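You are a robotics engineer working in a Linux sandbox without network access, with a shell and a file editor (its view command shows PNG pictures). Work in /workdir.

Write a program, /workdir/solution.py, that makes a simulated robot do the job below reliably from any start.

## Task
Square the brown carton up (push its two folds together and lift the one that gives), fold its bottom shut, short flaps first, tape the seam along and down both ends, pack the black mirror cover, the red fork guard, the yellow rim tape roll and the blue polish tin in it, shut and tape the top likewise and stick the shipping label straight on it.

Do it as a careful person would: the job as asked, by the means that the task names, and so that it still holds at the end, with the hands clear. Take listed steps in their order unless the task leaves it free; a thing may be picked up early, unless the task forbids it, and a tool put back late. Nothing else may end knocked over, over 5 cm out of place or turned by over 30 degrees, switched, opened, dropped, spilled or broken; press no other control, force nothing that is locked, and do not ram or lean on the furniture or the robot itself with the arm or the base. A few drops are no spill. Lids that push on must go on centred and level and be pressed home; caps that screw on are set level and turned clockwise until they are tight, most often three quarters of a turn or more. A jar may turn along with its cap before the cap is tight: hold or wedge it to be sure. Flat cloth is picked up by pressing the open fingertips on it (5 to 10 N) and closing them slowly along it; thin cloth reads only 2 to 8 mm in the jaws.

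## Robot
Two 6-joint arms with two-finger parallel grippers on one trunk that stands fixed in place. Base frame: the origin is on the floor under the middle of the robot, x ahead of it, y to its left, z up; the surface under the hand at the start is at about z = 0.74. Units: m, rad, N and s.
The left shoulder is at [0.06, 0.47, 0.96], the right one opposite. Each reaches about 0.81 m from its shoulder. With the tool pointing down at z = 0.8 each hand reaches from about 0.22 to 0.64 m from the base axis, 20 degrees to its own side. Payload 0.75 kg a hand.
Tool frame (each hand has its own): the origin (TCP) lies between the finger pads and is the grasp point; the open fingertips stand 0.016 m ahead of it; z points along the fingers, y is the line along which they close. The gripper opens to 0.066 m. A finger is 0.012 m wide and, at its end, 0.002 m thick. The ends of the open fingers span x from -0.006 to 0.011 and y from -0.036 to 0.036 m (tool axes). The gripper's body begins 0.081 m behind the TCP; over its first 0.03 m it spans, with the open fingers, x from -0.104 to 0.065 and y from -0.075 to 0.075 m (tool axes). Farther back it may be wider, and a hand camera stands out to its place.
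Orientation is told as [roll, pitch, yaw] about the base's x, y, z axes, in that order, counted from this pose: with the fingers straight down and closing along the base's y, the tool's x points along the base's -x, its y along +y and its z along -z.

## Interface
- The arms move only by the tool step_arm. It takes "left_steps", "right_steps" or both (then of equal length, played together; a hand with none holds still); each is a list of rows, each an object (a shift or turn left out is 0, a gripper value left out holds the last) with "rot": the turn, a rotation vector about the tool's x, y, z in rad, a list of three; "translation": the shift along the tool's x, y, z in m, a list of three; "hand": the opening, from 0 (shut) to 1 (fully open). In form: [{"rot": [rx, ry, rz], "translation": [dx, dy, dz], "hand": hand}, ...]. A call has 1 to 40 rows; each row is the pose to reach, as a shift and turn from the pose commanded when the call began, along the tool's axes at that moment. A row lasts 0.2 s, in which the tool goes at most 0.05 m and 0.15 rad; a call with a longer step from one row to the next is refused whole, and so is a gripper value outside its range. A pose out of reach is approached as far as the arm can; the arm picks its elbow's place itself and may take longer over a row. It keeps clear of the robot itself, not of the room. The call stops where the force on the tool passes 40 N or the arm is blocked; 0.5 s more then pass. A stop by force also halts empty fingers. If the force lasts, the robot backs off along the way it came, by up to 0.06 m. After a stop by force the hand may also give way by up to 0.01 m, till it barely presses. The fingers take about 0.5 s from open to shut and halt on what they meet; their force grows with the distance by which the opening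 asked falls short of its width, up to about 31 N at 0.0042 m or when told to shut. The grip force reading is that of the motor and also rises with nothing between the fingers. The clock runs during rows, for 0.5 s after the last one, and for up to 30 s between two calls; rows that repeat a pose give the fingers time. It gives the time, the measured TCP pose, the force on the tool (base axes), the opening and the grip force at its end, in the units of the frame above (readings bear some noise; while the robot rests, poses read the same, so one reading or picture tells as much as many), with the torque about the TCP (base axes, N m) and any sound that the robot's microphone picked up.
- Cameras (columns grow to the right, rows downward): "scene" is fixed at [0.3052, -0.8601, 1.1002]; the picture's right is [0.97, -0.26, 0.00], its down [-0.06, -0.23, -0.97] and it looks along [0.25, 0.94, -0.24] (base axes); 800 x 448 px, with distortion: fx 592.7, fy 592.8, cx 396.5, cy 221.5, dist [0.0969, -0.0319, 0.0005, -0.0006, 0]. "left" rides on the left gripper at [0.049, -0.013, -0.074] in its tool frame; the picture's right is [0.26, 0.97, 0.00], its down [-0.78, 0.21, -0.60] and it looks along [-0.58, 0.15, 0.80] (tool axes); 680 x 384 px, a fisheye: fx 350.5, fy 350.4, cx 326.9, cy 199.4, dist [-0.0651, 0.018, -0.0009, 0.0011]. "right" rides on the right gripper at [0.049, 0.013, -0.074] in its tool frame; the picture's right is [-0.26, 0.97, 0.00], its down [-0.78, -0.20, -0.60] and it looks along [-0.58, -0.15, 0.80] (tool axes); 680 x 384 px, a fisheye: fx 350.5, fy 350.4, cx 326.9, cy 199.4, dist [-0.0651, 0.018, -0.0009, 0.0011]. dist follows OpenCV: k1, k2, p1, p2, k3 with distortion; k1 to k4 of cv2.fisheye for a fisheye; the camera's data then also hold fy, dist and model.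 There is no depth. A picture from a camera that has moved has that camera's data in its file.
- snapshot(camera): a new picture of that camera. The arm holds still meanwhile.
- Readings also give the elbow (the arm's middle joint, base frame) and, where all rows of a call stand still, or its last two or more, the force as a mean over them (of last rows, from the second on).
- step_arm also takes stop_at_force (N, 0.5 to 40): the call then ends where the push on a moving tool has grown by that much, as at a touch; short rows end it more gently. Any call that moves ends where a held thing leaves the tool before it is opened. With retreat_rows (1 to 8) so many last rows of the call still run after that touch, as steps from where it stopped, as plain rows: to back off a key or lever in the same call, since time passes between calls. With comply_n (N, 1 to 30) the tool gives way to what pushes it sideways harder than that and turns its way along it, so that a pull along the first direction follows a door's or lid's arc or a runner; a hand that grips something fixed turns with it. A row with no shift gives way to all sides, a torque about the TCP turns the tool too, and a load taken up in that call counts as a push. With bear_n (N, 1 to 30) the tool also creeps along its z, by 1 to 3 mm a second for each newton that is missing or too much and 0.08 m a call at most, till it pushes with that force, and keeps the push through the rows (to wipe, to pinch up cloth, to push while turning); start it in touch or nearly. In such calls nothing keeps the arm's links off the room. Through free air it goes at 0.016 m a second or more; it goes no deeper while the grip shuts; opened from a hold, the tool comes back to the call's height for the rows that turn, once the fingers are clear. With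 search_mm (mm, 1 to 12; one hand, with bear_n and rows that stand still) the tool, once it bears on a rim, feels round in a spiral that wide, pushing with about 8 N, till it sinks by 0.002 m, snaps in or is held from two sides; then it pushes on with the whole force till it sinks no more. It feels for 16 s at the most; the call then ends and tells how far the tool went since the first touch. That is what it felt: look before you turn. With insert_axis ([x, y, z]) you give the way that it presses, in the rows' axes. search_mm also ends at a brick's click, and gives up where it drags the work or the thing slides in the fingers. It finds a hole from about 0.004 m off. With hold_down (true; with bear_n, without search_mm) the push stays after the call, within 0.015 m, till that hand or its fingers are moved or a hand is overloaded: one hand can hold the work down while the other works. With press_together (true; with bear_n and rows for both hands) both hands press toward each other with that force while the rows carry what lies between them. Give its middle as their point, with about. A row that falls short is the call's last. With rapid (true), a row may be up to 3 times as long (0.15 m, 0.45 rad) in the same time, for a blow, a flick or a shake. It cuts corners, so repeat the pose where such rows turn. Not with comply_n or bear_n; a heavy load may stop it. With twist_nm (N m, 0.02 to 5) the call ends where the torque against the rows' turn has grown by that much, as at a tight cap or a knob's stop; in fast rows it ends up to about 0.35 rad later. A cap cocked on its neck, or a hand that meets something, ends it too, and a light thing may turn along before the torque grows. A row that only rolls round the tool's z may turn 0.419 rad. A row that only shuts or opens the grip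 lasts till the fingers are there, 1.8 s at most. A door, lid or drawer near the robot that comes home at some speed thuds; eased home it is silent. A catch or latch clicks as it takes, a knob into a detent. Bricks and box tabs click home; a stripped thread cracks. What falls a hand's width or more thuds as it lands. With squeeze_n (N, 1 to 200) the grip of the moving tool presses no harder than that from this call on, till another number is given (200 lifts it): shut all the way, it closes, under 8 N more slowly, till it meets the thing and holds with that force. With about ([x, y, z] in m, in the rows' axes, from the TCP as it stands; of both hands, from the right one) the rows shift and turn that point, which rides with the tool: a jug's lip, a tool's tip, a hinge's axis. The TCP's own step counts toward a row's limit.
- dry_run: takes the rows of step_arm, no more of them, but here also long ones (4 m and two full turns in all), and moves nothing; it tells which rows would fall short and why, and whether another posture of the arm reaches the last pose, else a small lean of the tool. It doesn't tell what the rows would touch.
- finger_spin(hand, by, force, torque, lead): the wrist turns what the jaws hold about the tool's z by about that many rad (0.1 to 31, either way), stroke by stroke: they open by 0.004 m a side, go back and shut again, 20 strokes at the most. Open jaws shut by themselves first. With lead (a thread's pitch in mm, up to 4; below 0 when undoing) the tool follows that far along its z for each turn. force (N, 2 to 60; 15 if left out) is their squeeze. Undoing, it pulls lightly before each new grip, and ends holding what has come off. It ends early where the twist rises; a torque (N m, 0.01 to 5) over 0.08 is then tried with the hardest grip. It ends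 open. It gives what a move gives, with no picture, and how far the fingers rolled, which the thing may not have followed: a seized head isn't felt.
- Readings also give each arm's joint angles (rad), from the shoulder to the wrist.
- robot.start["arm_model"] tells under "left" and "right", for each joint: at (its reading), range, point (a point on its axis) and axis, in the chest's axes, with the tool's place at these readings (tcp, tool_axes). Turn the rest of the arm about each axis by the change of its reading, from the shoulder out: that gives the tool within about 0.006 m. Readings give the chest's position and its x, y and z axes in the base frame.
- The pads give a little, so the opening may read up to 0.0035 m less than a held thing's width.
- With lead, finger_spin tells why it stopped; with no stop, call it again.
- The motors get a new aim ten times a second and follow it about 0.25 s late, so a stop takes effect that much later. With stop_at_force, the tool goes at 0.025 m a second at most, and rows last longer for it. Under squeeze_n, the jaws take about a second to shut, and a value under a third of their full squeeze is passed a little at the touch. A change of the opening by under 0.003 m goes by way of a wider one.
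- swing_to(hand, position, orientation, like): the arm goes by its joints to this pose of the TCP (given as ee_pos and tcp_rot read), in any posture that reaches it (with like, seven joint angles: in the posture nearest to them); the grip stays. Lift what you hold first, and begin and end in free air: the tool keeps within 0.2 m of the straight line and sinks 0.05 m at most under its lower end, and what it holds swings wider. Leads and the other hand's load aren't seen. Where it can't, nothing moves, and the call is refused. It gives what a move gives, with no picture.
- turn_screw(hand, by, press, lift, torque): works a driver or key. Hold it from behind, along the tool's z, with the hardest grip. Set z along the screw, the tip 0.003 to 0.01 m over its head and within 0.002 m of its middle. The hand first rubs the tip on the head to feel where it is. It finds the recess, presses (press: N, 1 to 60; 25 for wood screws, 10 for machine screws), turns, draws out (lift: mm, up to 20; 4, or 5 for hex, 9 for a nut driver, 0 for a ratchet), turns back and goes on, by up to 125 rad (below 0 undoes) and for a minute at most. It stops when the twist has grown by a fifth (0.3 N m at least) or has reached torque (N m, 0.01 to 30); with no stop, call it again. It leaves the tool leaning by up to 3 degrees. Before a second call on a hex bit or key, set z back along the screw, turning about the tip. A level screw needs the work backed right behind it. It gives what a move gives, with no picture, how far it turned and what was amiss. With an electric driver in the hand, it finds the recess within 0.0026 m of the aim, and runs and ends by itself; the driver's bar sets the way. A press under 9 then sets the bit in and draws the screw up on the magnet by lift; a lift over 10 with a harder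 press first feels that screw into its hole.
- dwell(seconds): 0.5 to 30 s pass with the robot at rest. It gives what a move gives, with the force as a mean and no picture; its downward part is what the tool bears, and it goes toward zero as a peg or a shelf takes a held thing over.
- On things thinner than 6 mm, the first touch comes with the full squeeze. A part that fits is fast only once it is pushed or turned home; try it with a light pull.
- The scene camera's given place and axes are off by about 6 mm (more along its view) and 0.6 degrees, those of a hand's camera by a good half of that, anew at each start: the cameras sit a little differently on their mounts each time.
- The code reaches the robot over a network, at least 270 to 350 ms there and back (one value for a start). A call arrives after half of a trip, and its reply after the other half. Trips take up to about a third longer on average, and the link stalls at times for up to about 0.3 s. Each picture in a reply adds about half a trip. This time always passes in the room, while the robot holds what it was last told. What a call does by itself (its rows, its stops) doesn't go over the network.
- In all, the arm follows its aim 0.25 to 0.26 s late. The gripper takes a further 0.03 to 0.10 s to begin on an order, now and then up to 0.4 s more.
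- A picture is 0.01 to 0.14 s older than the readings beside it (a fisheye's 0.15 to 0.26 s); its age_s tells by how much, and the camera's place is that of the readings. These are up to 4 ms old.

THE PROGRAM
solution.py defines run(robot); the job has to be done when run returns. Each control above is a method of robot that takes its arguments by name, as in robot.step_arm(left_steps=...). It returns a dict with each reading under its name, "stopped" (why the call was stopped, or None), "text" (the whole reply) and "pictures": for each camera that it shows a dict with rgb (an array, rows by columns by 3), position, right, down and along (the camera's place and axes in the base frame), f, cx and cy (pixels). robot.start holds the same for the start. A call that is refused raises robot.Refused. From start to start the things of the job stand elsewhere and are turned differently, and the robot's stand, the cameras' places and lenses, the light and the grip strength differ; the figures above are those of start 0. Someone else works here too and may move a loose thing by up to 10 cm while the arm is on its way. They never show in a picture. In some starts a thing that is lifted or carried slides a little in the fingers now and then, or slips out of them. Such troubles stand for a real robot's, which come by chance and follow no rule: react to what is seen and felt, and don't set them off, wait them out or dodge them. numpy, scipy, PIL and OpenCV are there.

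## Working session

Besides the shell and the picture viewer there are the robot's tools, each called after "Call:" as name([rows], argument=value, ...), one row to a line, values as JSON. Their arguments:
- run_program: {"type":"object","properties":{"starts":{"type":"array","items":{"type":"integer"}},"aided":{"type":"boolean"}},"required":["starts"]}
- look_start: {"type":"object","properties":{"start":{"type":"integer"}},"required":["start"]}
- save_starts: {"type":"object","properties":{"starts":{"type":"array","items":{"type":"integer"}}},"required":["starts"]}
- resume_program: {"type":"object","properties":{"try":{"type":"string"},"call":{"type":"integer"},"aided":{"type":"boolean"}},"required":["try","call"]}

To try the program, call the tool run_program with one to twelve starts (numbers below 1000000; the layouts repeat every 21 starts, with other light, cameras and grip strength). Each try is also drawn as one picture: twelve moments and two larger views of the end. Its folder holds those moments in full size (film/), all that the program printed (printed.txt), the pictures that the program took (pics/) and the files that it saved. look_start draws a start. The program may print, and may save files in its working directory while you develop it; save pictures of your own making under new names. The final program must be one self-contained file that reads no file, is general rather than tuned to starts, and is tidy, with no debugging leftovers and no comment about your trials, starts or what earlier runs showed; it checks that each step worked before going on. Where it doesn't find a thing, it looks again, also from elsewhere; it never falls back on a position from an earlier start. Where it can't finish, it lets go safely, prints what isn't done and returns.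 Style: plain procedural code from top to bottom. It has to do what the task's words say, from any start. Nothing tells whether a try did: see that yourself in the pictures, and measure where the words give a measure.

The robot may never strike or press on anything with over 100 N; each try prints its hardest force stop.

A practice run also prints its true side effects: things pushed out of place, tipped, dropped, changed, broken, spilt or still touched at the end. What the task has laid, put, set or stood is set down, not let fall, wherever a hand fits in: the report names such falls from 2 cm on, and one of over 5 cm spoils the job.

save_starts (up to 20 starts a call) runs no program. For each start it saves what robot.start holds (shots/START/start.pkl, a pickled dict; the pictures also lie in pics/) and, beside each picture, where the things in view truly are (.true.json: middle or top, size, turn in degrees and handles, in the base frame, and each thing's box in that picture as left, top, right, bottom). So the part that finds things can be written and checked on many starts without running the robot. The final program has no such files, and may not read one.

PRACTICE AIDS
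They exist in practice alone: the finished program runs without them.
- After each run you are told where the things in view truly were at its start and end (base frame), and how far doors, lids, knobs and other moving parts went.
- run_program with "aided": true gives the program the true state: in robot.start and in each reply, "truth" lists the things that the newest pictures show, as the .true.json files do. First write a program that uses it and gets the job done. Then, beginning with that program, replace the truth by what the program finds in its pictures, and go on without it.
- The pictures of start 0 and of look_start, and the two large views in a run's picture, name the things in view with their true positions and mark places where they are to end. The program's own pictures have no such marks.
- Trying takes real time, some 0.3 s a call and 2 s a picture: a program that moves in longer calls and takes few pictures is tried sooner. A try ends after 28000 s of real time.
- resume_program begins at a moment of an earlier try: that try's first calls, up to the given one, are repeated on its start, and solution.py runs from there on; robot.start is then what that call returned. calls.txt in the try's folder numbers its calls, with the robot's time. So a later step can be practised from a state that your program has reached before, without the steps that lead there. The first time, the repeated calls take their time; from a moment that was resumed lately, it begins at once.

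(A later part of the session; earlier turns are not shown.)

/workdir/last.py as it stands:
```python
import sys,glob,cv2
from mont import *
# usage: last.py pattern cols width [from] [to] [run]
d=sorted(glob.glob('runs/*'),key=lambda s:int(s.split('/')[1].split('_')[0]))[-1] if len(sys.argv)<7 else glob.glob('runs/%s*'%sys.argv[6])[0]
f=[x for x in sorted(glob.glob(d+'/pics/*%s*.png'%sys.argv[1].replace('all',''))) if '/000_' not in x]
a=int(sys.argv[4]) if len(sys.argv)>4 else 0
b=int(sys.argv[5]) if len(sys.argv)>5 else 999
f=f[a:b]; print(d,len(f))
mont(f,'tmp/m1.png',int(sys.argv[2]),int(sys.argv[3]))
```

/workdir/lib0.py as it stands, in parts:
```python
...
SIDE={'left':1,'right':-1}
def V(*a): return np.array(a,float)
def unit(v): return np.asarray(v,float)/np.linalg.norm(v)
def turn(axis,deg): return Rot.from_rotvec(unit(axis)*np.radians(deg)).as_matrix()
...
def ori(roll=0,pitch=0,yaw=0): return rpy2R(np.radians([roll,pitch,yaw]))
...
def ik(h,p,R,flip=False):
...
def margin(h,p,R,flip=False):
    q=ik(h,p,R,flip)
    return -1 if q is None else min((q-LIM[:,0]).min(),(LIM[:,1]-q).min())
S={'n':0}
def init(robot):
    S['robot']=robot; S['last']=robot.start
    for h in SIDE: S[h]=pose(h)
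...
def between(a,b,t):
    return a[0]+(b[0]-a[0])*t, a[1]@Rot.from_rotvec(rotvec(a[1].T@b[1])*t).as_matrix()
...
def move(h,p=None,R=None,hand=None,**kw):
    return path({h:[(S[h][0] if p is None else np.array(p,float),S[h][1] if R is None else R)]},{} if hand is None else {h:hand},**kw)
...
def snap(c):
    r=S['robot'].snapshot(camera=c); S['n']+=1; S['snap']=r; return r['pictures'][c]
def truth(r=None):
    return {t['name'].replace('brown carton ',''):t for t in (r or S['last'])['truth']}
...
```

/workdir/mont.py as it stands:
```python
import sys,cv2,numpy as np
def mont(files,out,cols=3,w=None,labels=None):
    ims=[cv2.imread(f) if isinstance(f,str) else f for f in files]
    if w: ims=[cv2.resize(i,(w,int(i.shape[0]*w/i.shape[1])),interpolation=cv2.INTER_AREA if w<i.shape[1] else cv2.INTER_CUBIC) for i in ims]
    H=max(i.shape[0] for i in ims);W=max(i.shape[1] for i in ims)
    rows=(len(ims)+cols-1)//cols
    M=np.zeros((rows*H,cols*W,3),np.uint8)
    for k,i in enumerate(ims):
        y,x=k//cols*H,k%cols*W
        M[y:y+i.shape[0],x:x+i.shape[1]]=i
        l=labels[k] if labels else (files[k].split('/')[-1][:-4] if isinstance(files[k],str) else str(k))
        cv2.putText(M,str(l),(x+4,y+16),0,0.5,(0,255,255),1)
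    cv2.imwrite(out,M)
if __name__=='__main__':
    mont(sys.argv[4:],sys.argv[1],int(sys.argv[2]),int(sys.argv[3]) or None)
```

Call:
run_program(starts=[3], aided=true)

```text
start 3: the program ran to its end; ended at 31 s after 23 calls; force stops 0; side effects: carton is still touched; picture: runs/006_start3/film.png
truly, at the start (base frame, m): brown carton middle [0.38, 0.145, 0.742], turned -90.0 degrees; black mirror cover middle [0.309, 0.455, 0.755], turned -99.0 degrees; brown carton inside top [0.335, 0.145, 0.818], turned -90.0 degrees; red fork guard middle [0.476, 0.427, 0.753], turned 81.0 degrees; yellow rim tape roll middle [0.571, 0.298, 0.75], turned 113.0 degrees; blue polish tin middle [0.444, 0.308, 0.754], turned 96.0 degrees; shipping label middle [0.535, -0.185, 0.815], turned -90.0 degrees; brown carton back bottom flap middle [0.291, -0.005, 0.751], turned to 0.0 degrees (shut 90.0, open 0.0); brown carton right bottom flap middle [0.295, -0.035, 0.744], turned to -0.0 degrees (shut 90.0, open 0.0); brown carton back wall middle [0.38, -0.005, 0.751], turned to 178.0 degrees (shut 90.0, open 0.0); brown carton right wall middle [0.38, -0.035, 0.744], turned to 2.0 degrees (shut 90.0, open 0.0); brown carton front bottom flap middle [0.291, 0.145, 0.742], turned to 0.0 degrees (shut 90.0, open 0.0); brown carton left bottom flap middle [0.295, 0.175, 0.748], turned to 0.0 degrees (shut 90.0, open 0.0); brown carton back top flap middle [0.469, -0.005, 0.751], turned to 0.0 degrees (shut 90.0, open 0.0); brown carton right top flap middle [0.465, -0.035, 0.744], turned to -0.0 degrees (shut 90.0, open 0.0); brown carton left wall middle [0.38, 0.175, 0.748], turned to 2.0 degrees (shut 90.0, open 0.0)
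truly, at the end (base frame, m): brown carton middle [0.381, 0.128, 0.742], turned -91.0 degrees; black mirror cover middle [0.309, 0.455, 0.755], turned -99.0 degrees; brown carton inside top [0.336, 0.128, 0.818], turned -91.0 degrees; red fork guard middle [0.476, 0.427, 0.753], turned 81.0 degrees; yellow rim tape roll middle [0.571, 0.298, 0.75], turned 113.0 degrees; blue polish tin middle [0.444, 0.308, 0.754], turned 96.0 degrees; shipping label middle [0.535, -0.185, 0.815], turned -90.0 degrees; brown carton left wall middle [0.381, 0.158, 0.748], turned to 2.0 degrees (shut 90.0, open 0.0); brown carton left top flap middle [0.466, 0.157, 0.748], turned to 0.0 degrees (shut 90.0, open 0.0); brown carton left bottom flap middle [0.296, 0.159, 0.748], turned to 0.0 degrees (shut 90.0, open 0.0); brown carton front top flap middle [0.469, 0.127, 0.742], turned to 0.0 degrees (shut 90.0, open 0.0); brown carton front bottom flap middle [0.292, 0.129, 0.742], turned to 0.0 degrees (shut 90.0, open 0.0); brown carton back wall middle [0.379, -0.022, 0.751], turned to 178.0 degrees (shut 90.0, open 0.0); brown carton right wall middle [0.379, -0.052, 0.744], turned to 2.0 degrees (shut 90.0, open 0.0); brown carton back top flap middle [0.468, -0.023, 0.751], turned to 0.0 degrees (shut 90.0, open 0.0); brown carton back bottom flap middle [0.29, -0.021, 0.751], turned to 0.0 degrees (shut 90.0, open 0.0)
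truly, parts that move: brown carton back bottom flap turns from 90 (shut) to 0 (open) degrees: 0 at the start, 0 to 0 on the way, 0 at the end; brown carton right bottom flap turns from 90 (shut) to 0 (open) degrees: -0 at the start, -0 to -0 on the way, -0 at the end; brown carton back wall turns from 90 (shut) to 0 (open) degrees: 178 at the start, 178 to 178 on the way, 178 at the end; brown carton right wall turns from 90 (shut) to 0 (open) degrees: 2 at the start, 2 to 2 on the way, 2 at the end; brown carton front bottom flap turns from 90 (shut) to 0 (open) degrees: 0 at the start, 0 to 0 on the way, 0 at the end; brown carton left bottom flap turns from 90 (shut) to 0 (open) degrees: 0 at the start, 0 to 0 on the way, 0 at the end; brown carton back top flap turns from 90 (shut) to 0 (open) degrees: 0 at the start, 0 to 0 on the way, 0 at the end; brown carton right top flap turns from 90 (shut) to 0 (open) degrees: -0 at the start, -0 to -0 on the way, -0 at the end
 LW 2 | RW 2
#7 L [0.38  0.229 0.774] err [-1.1  2.7  1. ] [ 0.2 -0.1 -0.1] F [-3.7  1.5  1.8] w 0.0659 q [ 0.33  0.51  2.15  1.29  0.68 -0.8 ]
#7 R [ 0.38  -0.087  0.788] err [ 1.4 -3.2  2.2] [ 0.1 -0.1 -0.5] F [-3.8 -3.9  0.6] w 0.0659 q [ 0.66  0.59  1.86  1.24  0.56 -0.38]
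      T: BW 178 | brown carton [0.38, 0.139, 0.742] y-90 t0 | LW 2 | RW 2
#8 L [0.38  0.224 0.774] err [-1.2  3.1  1.3] [ 0.3 -0.1 -0.1] F [-3.9  2.5  2. ] w 0.0659 q [ 0.35  0.51  2.14  1.3   0.68 -0.79]
#8 R [ 0.38  -0.082  0.788] err [ 1.5 -2.9  2.4] [ 0.1 -0.1 -0.5] F [-3.3 -3.6  2.1] w 0.0659 q [ 0.68  0.6   1.85  1.24  0.56 -0.37]
      T: BW 178 | brown carton [0.38, 0.134, 0.742] y-90 t0 | LW 2 | RW 2
#9 L [0.38  0.219 0.774] err [-0.7  3.   1. ] [ 0.3 -0.2 -0.1] F [-3.2  2.7  1.9] w 0.0659 q [ 0.36  0.51  2.14  1.3   0.67 -0.78]
#9 R [ 0.38  -0.077  0.788] err [ 1.6 -3.6  1.5] [ 0.1 -0.1 -0.6] F [-4.3 -4.1  1.8] w 0.0659 q [ 0.68  0.61  1.84  1.23  0.55 -0.35]
      T: BW 178 | brown carton [0.38, 0.129, 0.742] y-90 t0 | LW 2 | RW 2
#12 R [ 0.38  -0.077  0.801] err [ -0.8  -5.  -10.2] [-0.8  0.6 -0.6] F [ 0.1  0.5 -4.3] w 0.0659 q [ 0.69  0.6   1.83  1.18  0.56 -0.3 ]
      T: BW 178 | brown carton [0.381, 0.129, 0.742] y-91 t0 | LW 2 | RW 2
#13 R [ 0.38  -0.075  0.814] err [ -0.6  -5.7 -11. ] [-0.9  0.8 -0.7] F [-1.1 -1.  -3.1] w 0.0659 q [ 0.69  0.57  1.83  1.13  0.57 -0.23]
      T: BW 178 | brown carton [0.381, 0.129, 0.742] y-91 t0 | LW 2 | RW 2
#14 R [ 0.38  -0.072  0.827] err [ -0.4  -5.5 -10.7] [-0.9  0.8 -0.7] F [-0.3 -0.1 -3.2] w 0.0659 q [ 0.69  0.55  1.82  1.09  0.58 -0.17]
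      T: BW 178 | brown carton [0.381, 0.129, 0.742] y-91 t0 | LW 2 | RW 2
#15 R [ 0.38  -0.068  0.839] err [  0.1  -6.  -11.5] [-1.   0.9 -0.7] F [-0.3 -1.3 -3.2] w 0.0659 q [ 0.7   0.52  1.8   1.04  0.6  -0.11]
      T: BW 178 | brown carton [0.381, 0.129, 0.742] y-91 t0 | LW 2 | RW 2
#17 R [ 0.38  -0.057  0.863] err [  0.3  -5.9 -12.2] [-1.   0.9 -0.6] F [-0.8 -1.3 -4.1] w 0.0659 q [0.72 0.49 1.76 0.95 0.63 0.02]
      T: BW 178 | brown carton [0.381, 0.128, 0.742] y-91 t0 | LW 2 | RW 2
#18 R [ 0.38  -0.033  0.894] err [  0.9  -5.8 -13. ] [-1.1  0.8 -0.6] F [-0.5 -0.8 -3. ] w 0.0659 q [0.76 0.48 1.66 0.82 0.67 0.2 ]
      T: BW 178 | brown carton [0.381, 0.128, 0.742] y-91 t0 | LW 2 | RW 2
#20 R [ 0.38  -0.002  0.918] err [ 1.8 -3.9 -0.5] [-0.2 -0.1 -0.5] F [-5.  -5.5  0.7] w 0.0659 q [0.81 0.48 1.52 0.72 0.73 0.37]
      T: BW 178 | brown carton [0.381, 0.128, 0.742] y-91 t0 | LW 2 | RW 2
```

```bash
cd /workdir; head -14 runs/006_start3/printed.txt | cut -c1-200; python3 last.py all 2 800 0 4
```

```text
[-0.     0.016 -0.034] [ 0.    -0.016 -0.034]
#2 L [0.38  0.254 0.794] err [4.6 2.  4.2] [ 0.5 -0.8 -0.2] F [1.4 0.1 3. ] w 0.0659 q [ 0.26  0.43  2.17  1.18  0.72 -0.74]
#2 R [ 0.38  -0.112  0.794] err [1.1 4.4 8.5] [ 0.9 -0.2  0.2] F [1.5 1.  1.4] w 0.0659 q [ 0.62  0.55  1.91  1.24  0.6  -0.42]
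   !! ["stopped in row 10 (left hand): the force on the tool changed by as much as was asked; the commanded pose now lies on the row's line, as far along as the tool got"]
#3 L [0.38  0.254 0.744] err [ 2.5  2.8 29.6] [ 0.4 -0.1  0.1] F [-0.6 -0.3  2. ] w 0.0655 q [ 0.26  0.5   2.17  1.25  0.7  -0.83]
   !! ["stopped in row 8 (right hand): the force on the tool changed by as much as was asked; the commanded pose now lies on the row's line, as far along as the tool got"]
#4 R [ 0.38  -0.112  0.744] err [-0.4  5.1 43.5] [0.9 0.  0.4] F [0.  0.2 2.3] w 0.0659 q [ 0.63  0.58  1.91  1.29  0.59 -0.48]
      T: BW 178 | brown carton [0.38, 0.145, 0.742] y-90 t0 | LW 2 | RW 2
z 0.7395885101807541 0.753488510180754
#6 L [0.38  0.234 0.774] err [-0.7  2.9  1. ] [ 0.2 -0.1  0. ] F [-2.6  2.9  2.5] w 0.0659 q [ 0.32  0.5   2.15  1.28  0.69 -0.8 ]
#6 R [ 0.38  -0.092  0.788] err [ 0.7 -3.   2.1] [-0.  -0.1 -0.4] F [-2.8 -2.9  1.7] w 0.0659 q [ 0.66  0.59  1.88  1.25  0.56 -0.4 ]
      T: BW 178 | brown carton [0.38, 0.144, 0.742] y-90 t0 | LW 2 | RW 2
#7 L [0.38  0.229 0.774] err [-1.1  2.7  1. ] [ 0.2 -0.1 -0.1] F [-3.7  1.5  1.8] w 0.0659 q [ 0.33  0.51  2.15  1.29  0.68 -0.8 ]
#7 R [ 0.38  -0.087  0.788] err [ 1.4 -3.2  2.2] [ 0.1 -0.1 -0.5] F [-3.8 -3.9  0.6] w 0.0659 q [ 0.66  0.59  1.86  1.24  0.56 -0.38]
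runs/006_start3 4
```

View /workdir/tmp/m1.png

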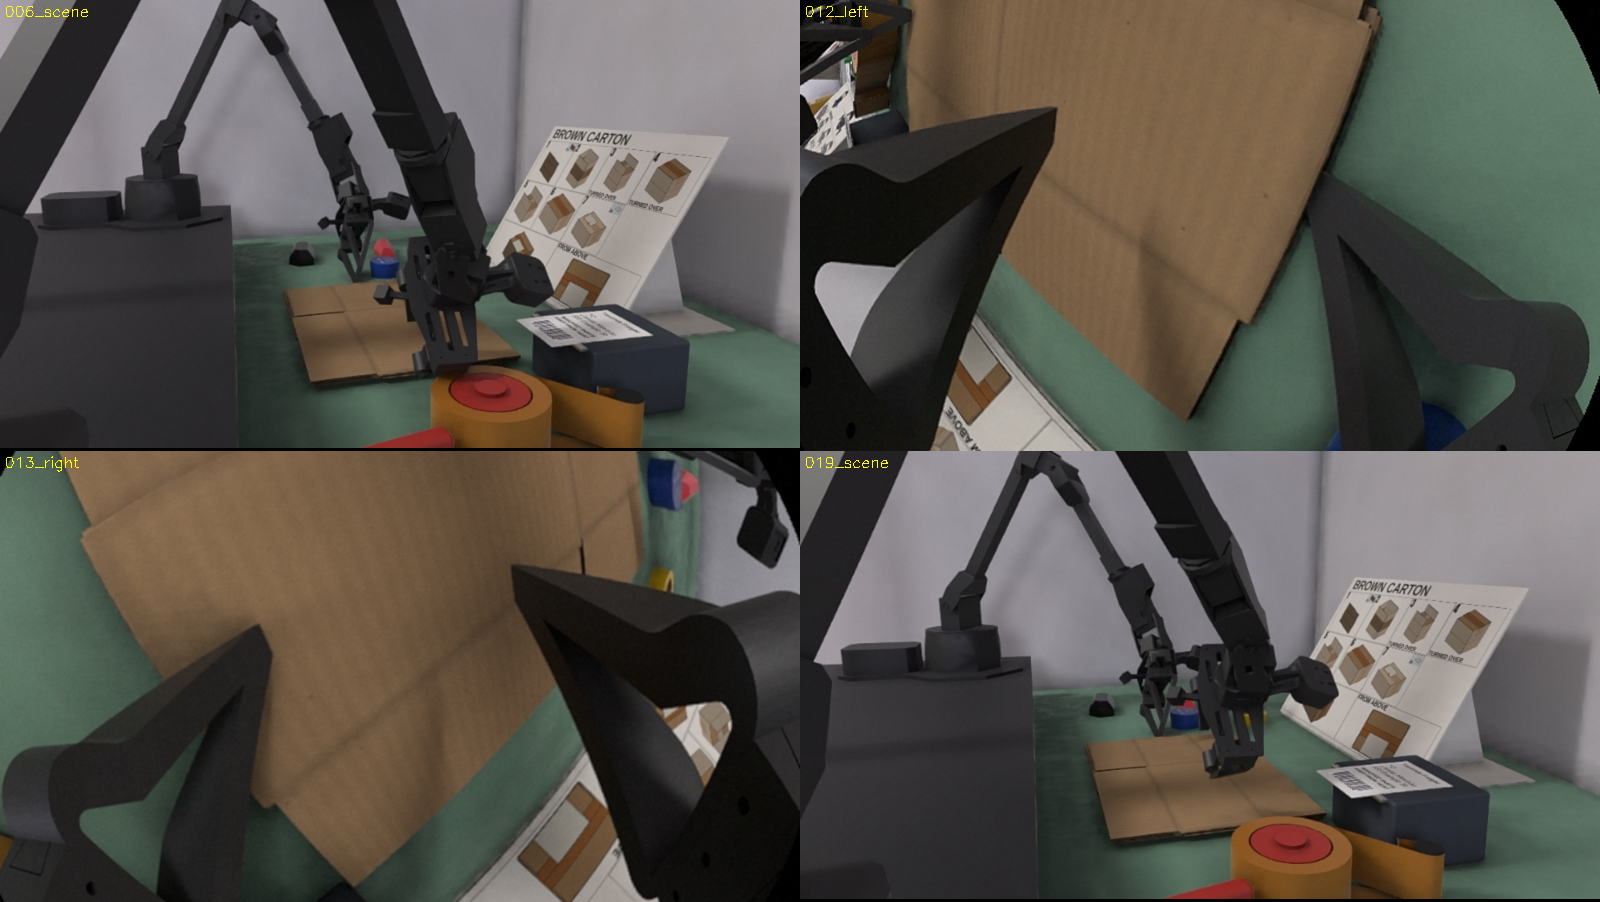

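```bash
cd /workdir; cat > exp.py <<'E'
def run(robot):
    init(robot)
    rng=np.random.default_rng(1)
    T=truth(); c=T['brown carton']; u=turn(Z,c['yaw'])@X
    M=V(*c['centre'])+u*0.075
    log=[]
    for h in ('right','left'):
        s=SIDE[h]; o='left' if h=='right' else 'right'
        move(o,[0.3,-0.47*s,1.05],ori(),quiet=True)
        cam=V(0.049,-0.013*s,-0.074); a=unit([-0.58,0.15*s,0.80])
        k=0
        while k<14:
            R=ori(-s*rng.uniform(-10,60),rng.uniform(-25,30),0)@turn(Z,rng.uniform(-100,100))
            p=M+rng.normal(0,0.02,3)*V(1,1,0)-R@(cam+a*rng.uniform(0.26,0.34))
            if p[2]<0.85 or p[0]<0.25 or p[0]>0.52 or p[1]*s<-0.05: continue
            if min(margin(h,*between(S[h],(p,R),t)) for t in np.linspace(0.1,1,10))<0.05: continue
            if min(abs(ik(h,*between(S[h],(p,R),t))[4]) for t in np.linspace(0.1,1,10))<0.3: continue
            move(h,p,R,hold=1); k+=1
            pic=snap(h)
            log.append(dict(h=h,pic=pic,truth=S['snap']['truth'],last={a:b for a,b in S['last'].items() if a not in('pictures',)},cmd=S[h]))
    print(S['snap']['truth'][:2])
    pickle.dump(dict(log=log,T=T),open('cal.pkl','wb'))
E
cat lib0.py exp.py > solution.py
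```

```text
(no output)
```

Call:
run_program(starts=[6,4], aided=true)

```text
start 6: the program ran to its end; ended at 110 s after 58 calls; force stops 0; side effects: none; picture: runs/007_start6/film.png
truly, at the start (base frame, m): brown carton middle [0.447, 0.105, 0.742], turned -88.0 degrees; black mirror cover middle [0.383, 0.372, 0.755], turned 114.0 degrees; brown carton inside top [0.402, 0.103, 0.818], turned -88.0 degrees; red fork guard middle [0.524, 0.421, 0.753], turned 157.0 degrees; yellow rim tape roll middle [0.654, 0.414, 0.75], turned 48.0 degrees; blue polish tin middle [0.567, 0.31, 0.754], turned 28.0 degrees; shipping label middle [0.673, -0.23, 0.815], turned -87.0 degrees; brown carton back bottom flap middle [0.363, -0.048, 0.751], turned to 0.0 degrees (shut 90.0, open 0.0); brown carton right bottom flap middle [0.368, -0.078, 0.744], turned to -0.0 degrees (shut 90.0, open 0.0); brown carton front bottom flap middle [0.358, 0.102, 0.742], turned to 0.0 degrees (shut 90.0, open 0.0); brown carton back wall middle [0.452, -0.045, 0.751], turned to 178.0 degrees (shut 90.0, open 0.0); brown carton left bottom flap middle [0.361, 0.132, 0.748], turned to 0.0 degrees (shut 90.0, open 0.0); brown carton right wall middle [0.453, -0.075, 0.744], turned to 2.0 degrees (shut 90.0, open 0.0); brown carton left wall middle [0.446, 0.135, 0.748], turned to 2.0 degrees (shut 90.0, open 0.0); brown carton back top flap middle [0.541, -0.042, 0.751], turned to 0.0 degrees (shut 90.0, open 0.0); brown carton right top flap middle [0.538, -0.072, 0.744], turned to -0.0 degrees (shut 90.0, open 0.0)
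truly, at the end (base frame, m): black mirror cover middle [0.383, 0.372, 0.755], turned 114.0 degrees; brown carton inside top [0.402, 0.103, 0.818], turned -88.0 degrees; red fork guard middle [0.524, 0.421, 0.753], turned 157.0 degrees; yellow rim tape roll middle [0.654, 0.414, 0.75], turned 48.0 degrees; blue polish tin middle [0.567, 0.31, 0.754], turned 28.0 degrees; shipping label middle [0.673, -0.23, 0.815], turned -87.0 degrees; brown carton front top flap middle [0.536, 0.108, 0.742], turned to 0.0 degrees (shut 90.0, open 0.0); brown carton left top flap middle [0.531, 0.138, 0.748], turned to 0.0 degrees (shut 90.0, open 0.0); brown carton left wall middle [0.446, 0.135, 0.748], turned to 2.0 degrees (shut 90.0, open 0.0); brown carton back top flap middle [0.541, -0.042, 0.751], turned to 0.0 degrees (shut 90.0, open 0.0); brown carton back wall middle [0.452, -0.045, 0.751], turned to 178.0 degrees (shut 90.0, open 0.0); brown carton left bottom flap middle [0.361, 0.132, 0.748], turned to 0.0 degrees (shut 90.0, open 0.0); brown carton front bottom flap middle [0.358, 0.102, 0.742], turned to 0.0 degrees (shut 90.0, open 0.0); brown carton right top flap middle [0.538, -0.072, 0.744], turned to -0.0 degrees (shut 90.0, open 0.0); brown carton right wall middle [0.453, -0.075, 0.744], turned to 2.0 degrees (shut 90.0, open 0.0); brown carton back bottom flap middle [0.363, -0.048, 0.751], turned to 0.0 degrees (shut 90.0, open 0.0)
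truly, parts that move: brown carton back bottom flap turns from 90 (shut) to 0 (open) degrees: 0 at the start, 0 to 0 on the way, 0 at the end; brown carton right bottom flap turns from 90 (shut) to 0 (open) degrees: -0 at the start, -0 to -0 on the way, -0 at the end; brown carton front bottom flap turns from 90 (shut) to 0 (open) degrees: 0 at the start, 0 to 0 on the way, 0 at the end; brown carton back wall turns from 90 (shut) to 0 (open) degrees: 178 at the start, 178 to 178 on the way, 178 at the end; brown carton left bottom flap turns from 90 (shut) to 0 (open) degrees: 0 at the start, 0 to 0 on the way, 0 at the end; brown carton right wall turns from 90 (shut) to 0 (open) degrees: 2 at the start, 2 to 2 on the way, 2 at the end; brown carton left wall turns from 90 (shut) to 0 (open) degrees: 2 at the start, 2 to 2 on the way, 2 at the end; brown carton back top flap turns from 90 (shut) to 0 (open) degrees: 0 at the start, 0 to 0 on the way, 0 at the end
1.4] [ 0.1 -0.4 -0.8] F [ 1.9  5.5 -0.7] w 0.066 q [ 1.24  0.43  1.51 -0.27  1.17  0.61]
#24 R [ 0.447 -0.008  0.95 ] err [-3.4 -0.4 11.2] [ 0.8 -0.6  0.4] F [-4.3 -3.4  0.6] w 0.066 q [0.64 0.71 1.04 0.85 1.2  1.42]
#26 R [ 0.367 -0.04   0.904] err [-0.1  1.1 -0.1] [ 0.   0.1 -0.6] F [ 5.   9.1 -1.1] w 0.066 q [ 0.96  0.75  0.94 -0.02  1.54 -0.04]
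#28 R [ 0.389 -0.085  0.958] err [-2.8  2.5  2.6] [ 0.7 -0.   0.3] F [ 4.6  2.9 -1.6] w 0.066 q [0.56 0.33 1.81 1.29 0.94 0.52]
#31 L [0.427 0.113 0.923] err [ 3.   1.6 -2.4] [ 0.9 -0.   0.1] F [-9.2  6.4 -1.7] w 0.066 q [ 0.63  0.96  0.56  0.38  1.98 -0.16]
#33 L [0.391 0.079 0.923] err [ 4.4  3.1 -9.7] [ 1.2  0.2 -0.1] F [ 5.1 -3.3 -1.6] w 0.066 q [0.6  0.43 1.69 0.98 0.9  0.56]
#35 L [ 0.363 -0.014  0.926] err [ 0.2  5.  -6.1] [ 1.1 -0.3 -0.2] F [-2.5  6.4 -0.2] w 0.066 q [ 1.02  0.48  1.45 -0.07  0.72  1.96]
#37 L [0.451 0.022 0.924] err [-1.6  2.9 -4.7] [ 1.1  0.1 -0.2] F [-5.7  5.3  0.1] w 0.066 q [0.68 0.67 1.16 0.64 1.05 1.65]
#39 L [0.394 0.028 0.951] err [  1.3   0.8 -11.8] [ 1.2  0.7 -0.1] F [ 4.9 -5.4 -0.4] w 0.066 q [0.79 0.39 1.6  0.64 0.65 1.59]
#41 L [0.485 0.229 0.871] err [-1.1 -0.6  0.1] [0.3 0.3 0. ] F [-8.3  2.4  0.7] w 0.066 q [ 0.32  0.78  1.11  0.5   1.6  -1.25]
#43 L [0.408 0.131 0.955] err [ 4.   2.9 -8.3] [ 0.9 -0.1 -0.1] F [ 4.6 -1.6 -1.8] w 0.066 q [0.42 0.38 1.77 1.18 1.1  0.49]
#45 L [0.35  0.058 0.958] err [ 2.3  2.3 -3.6] [ 1.1 -0.2  0.5] F [-3.5  5.5 -1. ] w 0.066 q [0.92 0.68 0.9  0.09 1.72 0.52]
#47 L [0.484 0.014 0.962] err [ -1.4   0.1 -17.7] [ 2.   0.8 -0.7] F [-1.6  0.7 -1. ] w 0.066 q [0.64 0.92 0.61 0.62 1.42 1.84]
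#49 L [0.35  0.047 0.892] err [  4.1   3.5 -10.5] [1.4 0.5 0.4] F [ 4.8 -4.9 -1.4] w 0.066 q [0.82 0.45 1.63 0.51 0.79 0.79]
#51 L [0.332 0.11  0.916] err [ 0.5 -1.3 -7.9] [ 1.1  0.4 -0.1] F [ 3.9 -5.1 -0.7] w 0.066 q [0.81 0.33 1.68 0.31 1.03 0.25]
#53 L [0.405 0.009 0.907] err [ 1.8  6.4 -5.5] [ 1.4 -0.1  0.1] F [-2.5  4.5 -0.2] w 0.066 q [0.9  0.47 1.58 0.13 0.47 2.26]
#55 L [0.445 0.037 0.922] err [-1.1  1.4 -3.8] [1.3 0.1 0.1] F [-7.9  5.3 -0.3] w 0.066 q [0.65 0.8  0.92 0.61 1.39 1.45]
#57 L [0.498 0.073 0.943] err [ 1.4  1.1 -8.9] [ 1.1 -0.2 -0.3] F [ 6.  -2.9 -1.2] w 0.066 q [0.48 0.8  0.97 0.87 1.33 1.55]
[{'name': 'black mirror cover', 'centre': [0.383, 0.372, 0.755], 'size': [0.102, 0.049, 0.03], 'yaw': 114.0, 'tilt': 0, 'foot_top_z': [0.74, 0.77]}, {'name': 'brown carton inside', 'top': [0.402, 0.103, 0.818], 'size': [0.198, 0.138], 'yaw': -88.0}]

start 4: the program ran to its end; ended at 102 s after 58 calls; force stops 0; side effects: none; picture: runs/007_start4/film.png
truly, at the start (base frame, m): brown carton middle [0.43, 0.095, 0.742], turned -90.0 degrees; black mirror cover middle [0.505, 0.273, 0.755], turned 5.0 degrees; brown carton inside top [0.385, 0.095, 0.818], turned -90.0 degrees; red fork guard middle [0.355, 0.411, 0.753], turned -27.0 degrees; yellow rim tape roll middle [0.632, 0.066, 0.75], turned 138.0 degrees; blue polish tin middle [0.604, 0.199, 0.754], turned -99.0 degrees; shipping label middle [0.585, -0.235, 0.815], turned -90.0 degrees; brown carton left wall middle [0.43, 0.125, 0.748], turned to 2.0 degrees (shut 90.0, open 0.0); brown carton left bottom flap middle [0.345, 0.125, 0.748], turned to 0.0 degrees (shut 90.0, open 0.0); brown carton back bottom flap middle [0.341, -0.055, 0.751], turned to 0.0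 degrees (shut 90.0, open 0.0); brown carton left top flap middle [0.515, 0.125, 0.748], turned to 0.0 degrees (shut 90.0, open 0.0); brown carton front bottom flap middle [0.341, 0.095, 0.742], turned to 0.0 degrees (shut 90.0, open 0.0); brown carton right bottom flap middle [0.345, -0.085, 0.744], turned to -0.0 degrees (shut 90.0, open 0.0); brown carton front top flap middle [0.519, 0.095, 0.742], turned to 0.0 degrees (shut 90.0, open 0.0); brown carton back wall middle [0.43, -0.055, 0.751], turned to 178.0 degrees (shut 90.0, open 0.0); brown carton right wall middle [0.43, -0.085, 0.744], turned to 2.0 degrees (shut 90.0, open 0.0)
truly, at the end (base frame, m): black mirror cover middle [0.505, 0.273, 0.755], turned 5.0 degrees; brown carton inside top [0.385, 0.095, 0.818], turned -90.0 degrees; red fork guard middle [0.355, 0.411, 0.753], turned -27.0 degrees; yellow rim tape roll middle [0.632, 0.066, 0.75], turned 138.0 degrees; blue polish tin middle [0.604, 0.199, 0.754], turned -99.0 degrees; shipping label middle [0.585, -0.235, 0.815], turned -90.0 degrees; brown carton front top flap middle [0.519, 0.095, 0.742], turned to 0.0 degrees (shut 90.0, open 0.0); brown carton left top flap middle [0.515, 0.125, 0.748], turned to 0.0 degrees (shut 90.0, open 0.0); brown carton left wall middle [0.43, 0.125, 0.748], turned to 2.0 degrees (shut 90.0, open 0.0); brown carton back top flap middle [0.519, -0.055, 0.751], turned to 0.0 degrees (shut 90.0, open 0.0); brown carton back wall middle [0.43, -0.055, 0.751], turned to 178.0 degrees (shut 90.0, open 0.0); brown carton left bottom flap middle [0.345, 0.125, 0.748], turned to 0.0 degrees (shut 90.0, open 0.0); brown carton front bottom flap middle [0.341, 0.095, 0.742], turned to 0.0 degrees (shut 90.0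, open 0.0); brown carton right top flap middle [0.515, -0.085, 0.744], turned to -0.0 degrees (shut 90.0, open 0.0); brown carton right wall middle [0.43, -0.085, 0.744], turned to 2.0 degrees (shut 90.0, open 0.0); brown carton back bottom flap middle [0.341, -0.055, 0.751], turned to 0.0 degrees (shut 90.0, open 0.0)
truly, parts that move: brown carton left wall turns from 90 (shut) to 0 (open) degrees: 2 at the start, 2 to 2 on the way, 2 at the end; brown carton left bottom flap turns from 90 (shut) to 0 (open) degrees: 0 at the start, 0 to 0 on the way, 0 at the end; brown carton back bottom flap turns from 90 (shut) to 0 (open) degrees: 0 at the start, 0 to 0 on the way, 0 at the end; brown carton left top flap turns from 90 (shut) to 0 (open) degrees: 0 at the start, 0 to 0 on the way, 0 at the end; brown carton front bottom flap turns from 90 (shut) to 0 (open) degrees: 0 at the start, 0 to 0 on the way, 0 at the end; brown carton right bottom flap turns from 90 (shut) to 0 (open) degrees: -0 at the start, -0 to -0 on the way, -0 at the end; brown carton front top flap turns from 90 (shut) to 0 (open) degrees: 0 at the start, 0 to 0 on the way, 0 at the end; brown carton back wall turns from 90 (shut) to 0 (open) degrees: 178 at the start, 178 to 178 on the way, 178 at the end
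 [ 0.3  0.2 -0.9] F [-7.3 -8.3 -1.2] w 0.0659 q [0.85 0.79 0.78 0.35 1.35 2.03]
#24 R [ 0.428 -0.018  0.95 ] err [-3.   0.5 -2.2] [-0.2  0.5 -0.5] F [7.2 5.8 0. ] w 0.0659 q [0.65 0.64 1.2  0.86 1.14 1.39]
#26 R [ 0.347 -0.05   0.904] err [-0.9  0.1 -1.2] [-0.   0.1 -0.7] F [6.2 7.4 0. ] w 0.0659 q [ 0.98  0.66  1.1  -0.02  1.46 -0.01]
#28 R [ 0.385 -0.036  0.919] err [-3.8 -0.3  8.3] [ 0.4 -0.6 -0.7] F [-9.  -9.5 -0.9] w 0.0659 q [ 0.86  0.92  0.56  0.19  1.84 -0.18]
#31 L [0.407 0.103 0.923] err [2.5 1.5 1.5] [ 0.6 -0.4  0.3] F [-7.1  7.5 -1.4] w 0.0659 q [ 0.67  0.88  0.71  0.38  1.9  -0.15]
#33 L [0.371 0.069 0.923] err [ 3.6  1.5 -6.6] [ 0.7 -0.  -0.2] F [ 5.4 -3.  -1.7] w 0.0659 q [0.65 0.4  1.74 1.01 0.86 0.56]
#35 L [ 0.344 -0.024  0.926] err [ 1.6  3.6 -1.2] [ 0.5 -0.3 -0.2] F [-3.7  5.8 -0.2] w 0.0659 q [ 1.06  0.47  1.44 -0.09  0.73  2.02]
#37 L [0.432 0.012 0.924] err [-0.6  1.6 -0.8] [ 0.7 -0.1 -0. ] F [-5.   4.5  0. ] w 0.0659 q [0.72 0.64 1.21 0.64 1.01 1.67]
#39 L [0.375 0.018 0.951] err [ 2.7 -1.6 -7.9] [ 1.2  0.3 -0.4] F [ 4.1 -3.6 -0.5] w 0.0659 q [0.84 0.37 1.61 0.61 0.62 1.64]
#41 L [0.466 0.219 0.871] err [-1.4 -1.7  1.6] [0.1 0.1 0.1] F [-7.   2.8 -0.2] w 0.0659 q [ 0.35  0.72  1.22  0.52  1.53 -1.25]
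#43 L [0.389 0.121 0.955] err [ 4.7  2.2 -5.2] [0.5 0.2 0.1] F [ 6.5 -1.2 -1.2] w 0.0659 q [0.46 0.34 1.82 1.22 1.06 0.48]
#45 L [0.33  0.048 0.958] err [-0.2  1.6 -1. ] [ 0.4 -0.2  0.6] F [-4.4  6.5 -1.1] w 0.0659 q [0.96 0.65 0.95 0.1  1.69 0.56]
#47 L [0.465 0.004 0.962] err [ -1.4  -1.6 -12.9] [ 1.3  0.5 -0.8] F [ 7.  -6.4  0. ] w 0.0659 q [0.67 0.85 0.74 0.63 1.35 1.83]
#49 L [0.331 0.037 0.892] err [ 3.5  1.1 -8.6] [1.  0.3 0.4] F [ 4.2 -4.2 -1.8] w 0.0659 q [0.87 0.43 1.66 0.51 0.76 0.84]
#51 L [0.313 0.1   0.916] err [-0.7 -2.1 -6. ] [ 0.5  0.3 -0.2] F [ 3.5 -4.7 -1. ] w 0.0659 q [0.86 0.3  1.71 0.32 1.   0.3 ]
#53 L [ 0.385 -0.001  0.907] err [ 0.9  4.9 -1.8] [ 1.1 -0.2  0.3] F [-2.5  5.4  0.6] w 0.0659 q [0.95 0.45 1.6  0.07 0.46 2.35]
#55 L [0.425 0.027 0.922] err [-1.  -0.3 -1.1] [ 0.8 -0.3 -0. ] F [-6.4  4.7 -0.7] w 0.0659 q [0.69 0.75 0.99 0.62 1.33 1.46]
#57 L [0.479 0.063 0.943] err [ 0.6 -0.9 -9. ] [ 0.9  0.  -0.5] F [ 5.1 -3.2 -1. ] w 0.0659 q [0.52 0.75 1.06 0.89 1.28 1.54]
[{'name': 'black mirror cover', 'centre': [0.505, 0.273, 0.755], 'size': [0.102, 0.049, 0.03], 'yaw': 5.0, 'tilt': 0, 'foot_top_z': [0.74, 0.77]}, {'name': 'brown carton inside', 'top': [0.385, 0.095, 0.818], 'size': [0.198, 0.138], 'yaw': -90.0}]
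```

```bash
cd /workdir; ls runs/007* runs/008* | head -30; cut -c1-160 runs/007*/printed.txt | head -12
```

```text
runs/007_start4:
cal.pkl
calls.txt
film
film.png
pics
printed.txt
solution.py

runs/007_start6:
cal.pkl
calls.txt
film
film.png
pics
printed.txt
solution.py
#2 R [ 0.386 -0.152  0.881] err [-3.1  2.   0.9] [ 0.1  0.6 -0.3] F [-4.9 -2.6  1.4] w 0.0659 q [ 0.52  0.54  1.53  0.65  1.31 -0.86]
#4 R [ 0.418 -0.162  0.874] err [ 0.9  0.  -6.1] [ 0.1  1.4 -0.6] F [ 6.1  2.8 -1. ] w 0.0659 q [ 0.57  0.47  1.6   0.4   1.01 -1.25]
#6 R [ 0.351 -0.15   0.897] err [ 0.6 -0.6 -4.7] [-0.   0.4  0.1] F [ 3.8  3.3 -1.2] w 0.0659 q [ 0.76  0.29  1.78  0.18  0.95 -0.61]
#8 R [0.38  0.042 0.917] err [ 0.1 -3.6  0.2] [-0.2  0.2  0.1] F [-3.4 -6.7  0.5] w 0.0659 q [0.95 0.57 1.32 0.27 0.72 1.92]
#10 R [0.417 0.002 0.916] err [-2.2 -1.  -1.3] [-0.3  0.5 -0.3] F [-5.3 -4.5  1.3] w 0.0659 q [0.7  0.64 1.33 0.95 0.94 1.31]
#12 R [ 0.487 -0.033  0.943] err [-2.2 -0.6 -1.7] [ 0.1 -0.1  0.3] F [-6.9 -3.8 -0.3] w 0.0659 q [0.54 0.82 0.96 0.96 1.27 1.77]
#14 R [ 0.334 -0.159  0.884] err [-0.7  3.6 -2.5] [-0.   0.7  0.2] F [ 4.8  2.3 -2.2] w 0.0659 q [ 0.52  0.34  1.97  0.97  1.02 -0.73]
#16 R [ 0.487 -0.017  0.909] err [ 0.  -1.8  0.6] [0.3 0.4 0.1] F [-8.7 -5.6  0.4] w 0.0659 q [0.55 0.85 1.03 1.08 1.15 1.66]
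   !! ['right hand out of reach, approached as far as the arm can: row 11 (row 11: joint 6 at its end (1 is at the shoulder); short by 0.002 m and 0.052 rad)']
#18 R [ 0.402 -0.101  0.91 ] err [48.6 47.1 -7.7] [ 12.1 -45.3  84.5] F [ 4.8  5.  -2.6] w 0.0659 q [0.72 0.46 1.67 0.8  0.4  3.05]
   !! ['right hand out of reach, approached as far as the arm can: row 1 (row 1: joint 6 at its end (1 is at the shoulder); short by 0.005 m and 0.105 rad)']
#20 R [ 0.335 -0.055  0.864] err [115.2  -1.3  36.3] [ -1.8 -71.7 113.9] F [ 5.7  3.9 -2.7] w 0.0659 q [0.72 0.45 1.68 0.8  0.39 3.05]ls: cannot access 'runs/008*': No such file or directory
```

```bash
cd /workdir; cat > vis0.py <<'E'
from scipy.optimize import least_squares
from scipy import ndimage
def cam_axes(c): return np.column_stack([c['right'],c['down'],c['along']])
def ortho(R):
    U,_,W=np.linalg.svd(R); return U@W
def lens(c,Q):
    Q=np.atleast_2d(Q); k=c['dist']
    if c['model']=='fisheye':
        r=np.hypot(Q[:,0],Q[:,1])+1e-12; t=np.arctan2(r,Q[:,2]); t2=np.minimum(t*t,2.5)
        s=t*(1+t2*(k[0]+t2*(k[1]+t2*(k[2]+t2*k[3]))))/r; x,y=Q[:,0]*s,Q[:,1]*s
    else:
        z=np.maximum(Q[:,2],1e-3); a,b=Q[:,0]/z,Q[:,1]/z; r2=np.minimum(a*a+b*b,1.5); s=1+r2*(k[0]+r2*(k[1]+r2*k[4]))
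        x=a*s+2*k[2]*a*b+k[3]*(r2+2*a*a); y=b*s+k[2]*(r2+2*b*b)+2*k[3]*a*b
    return np.column_stack([x*c['f']+c['cx'],y*c['fy']+c['cy']])
def project(c,P,at=None):
    p,R=at or (c['position'],cam_axes(c))
    return lens(c,(np.atleast_2d(P)-p)@R)
def rays(c,uv,at=None):
    uv=np.atleast_2d(uv).astype(float); x=(uv[:,0]-c['cx'])/c['f']; y=(uv[:,1]-c['cy'])/c['fy']; k=c['dist']; d=np.hypot(x,y)+1e-12; t=d.copy()
    for _ in range(12):
        t2=t*t; t=d/(1+t2*(k[0]+t2*(k[1]+t2*(k[2]+t2*k[3])))) if c['model']=='fisheye' else d/(1+t2*(k[0]+t2*(k[1]+t2*k[4])))
    if c['model']!='fisheye': t=np.arctan(t)
    Q=np.column_stack([x/d*np.sin(t),y/d*np.sin(t),np.cos(t)])
    return Q@(at[1] if at else cam_axes(c)).T
def on_plane(c,uv,z,at=None):
    p=at[0] if at else c['position']; D=rays(c,uv,at); return p+D*((z-p[2])/D[:,2])[:,None]
E
cat > t1.py <<'E'
from lib0 import *
exec(open('vis0.py').read())
from mont import mont
import sys
D=pickle.load(open(sys.argv[1]+'/cal.pkl','rb')); T=D['T']
c=T['brown carton']; O=V(*c['centre']); O[2]=0
u=turn(Z,c['yaw'])@X; w=np.cross(Z,u)
def W(a,b,z): return O+u*a+w*b+Z*z
segs=[(W(-.105,s*.1225,.747),W(.042,s*.1225,.752)) for s in(1,-1)]+[(W(.047,s*.1265,.7525),W(.252,s*.1265,.7525)) for s in(1,-1)]+[(W(-.105,-.1225,.746),W(-.105,.1225,.746)),(W(.255,-.05,.7525),W(.255,.05,.7525))]
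ims=[]
for e in D['log'][::3][:9]:
    c=e['pic']; im=c['rgb'][:,:,::-1].copy()
    for a,b in segs:
        for q in project(c,np.linspace(a,b,30)): cv2.circle(im,(int(q[0]),int(q[1])),1,(0,255,255),-1)
    ims.append(im)
mont(ims,'tmp/m1.png',3,None)
E
python3 t1.py runs/007_start6
```

```text
(no output)
```

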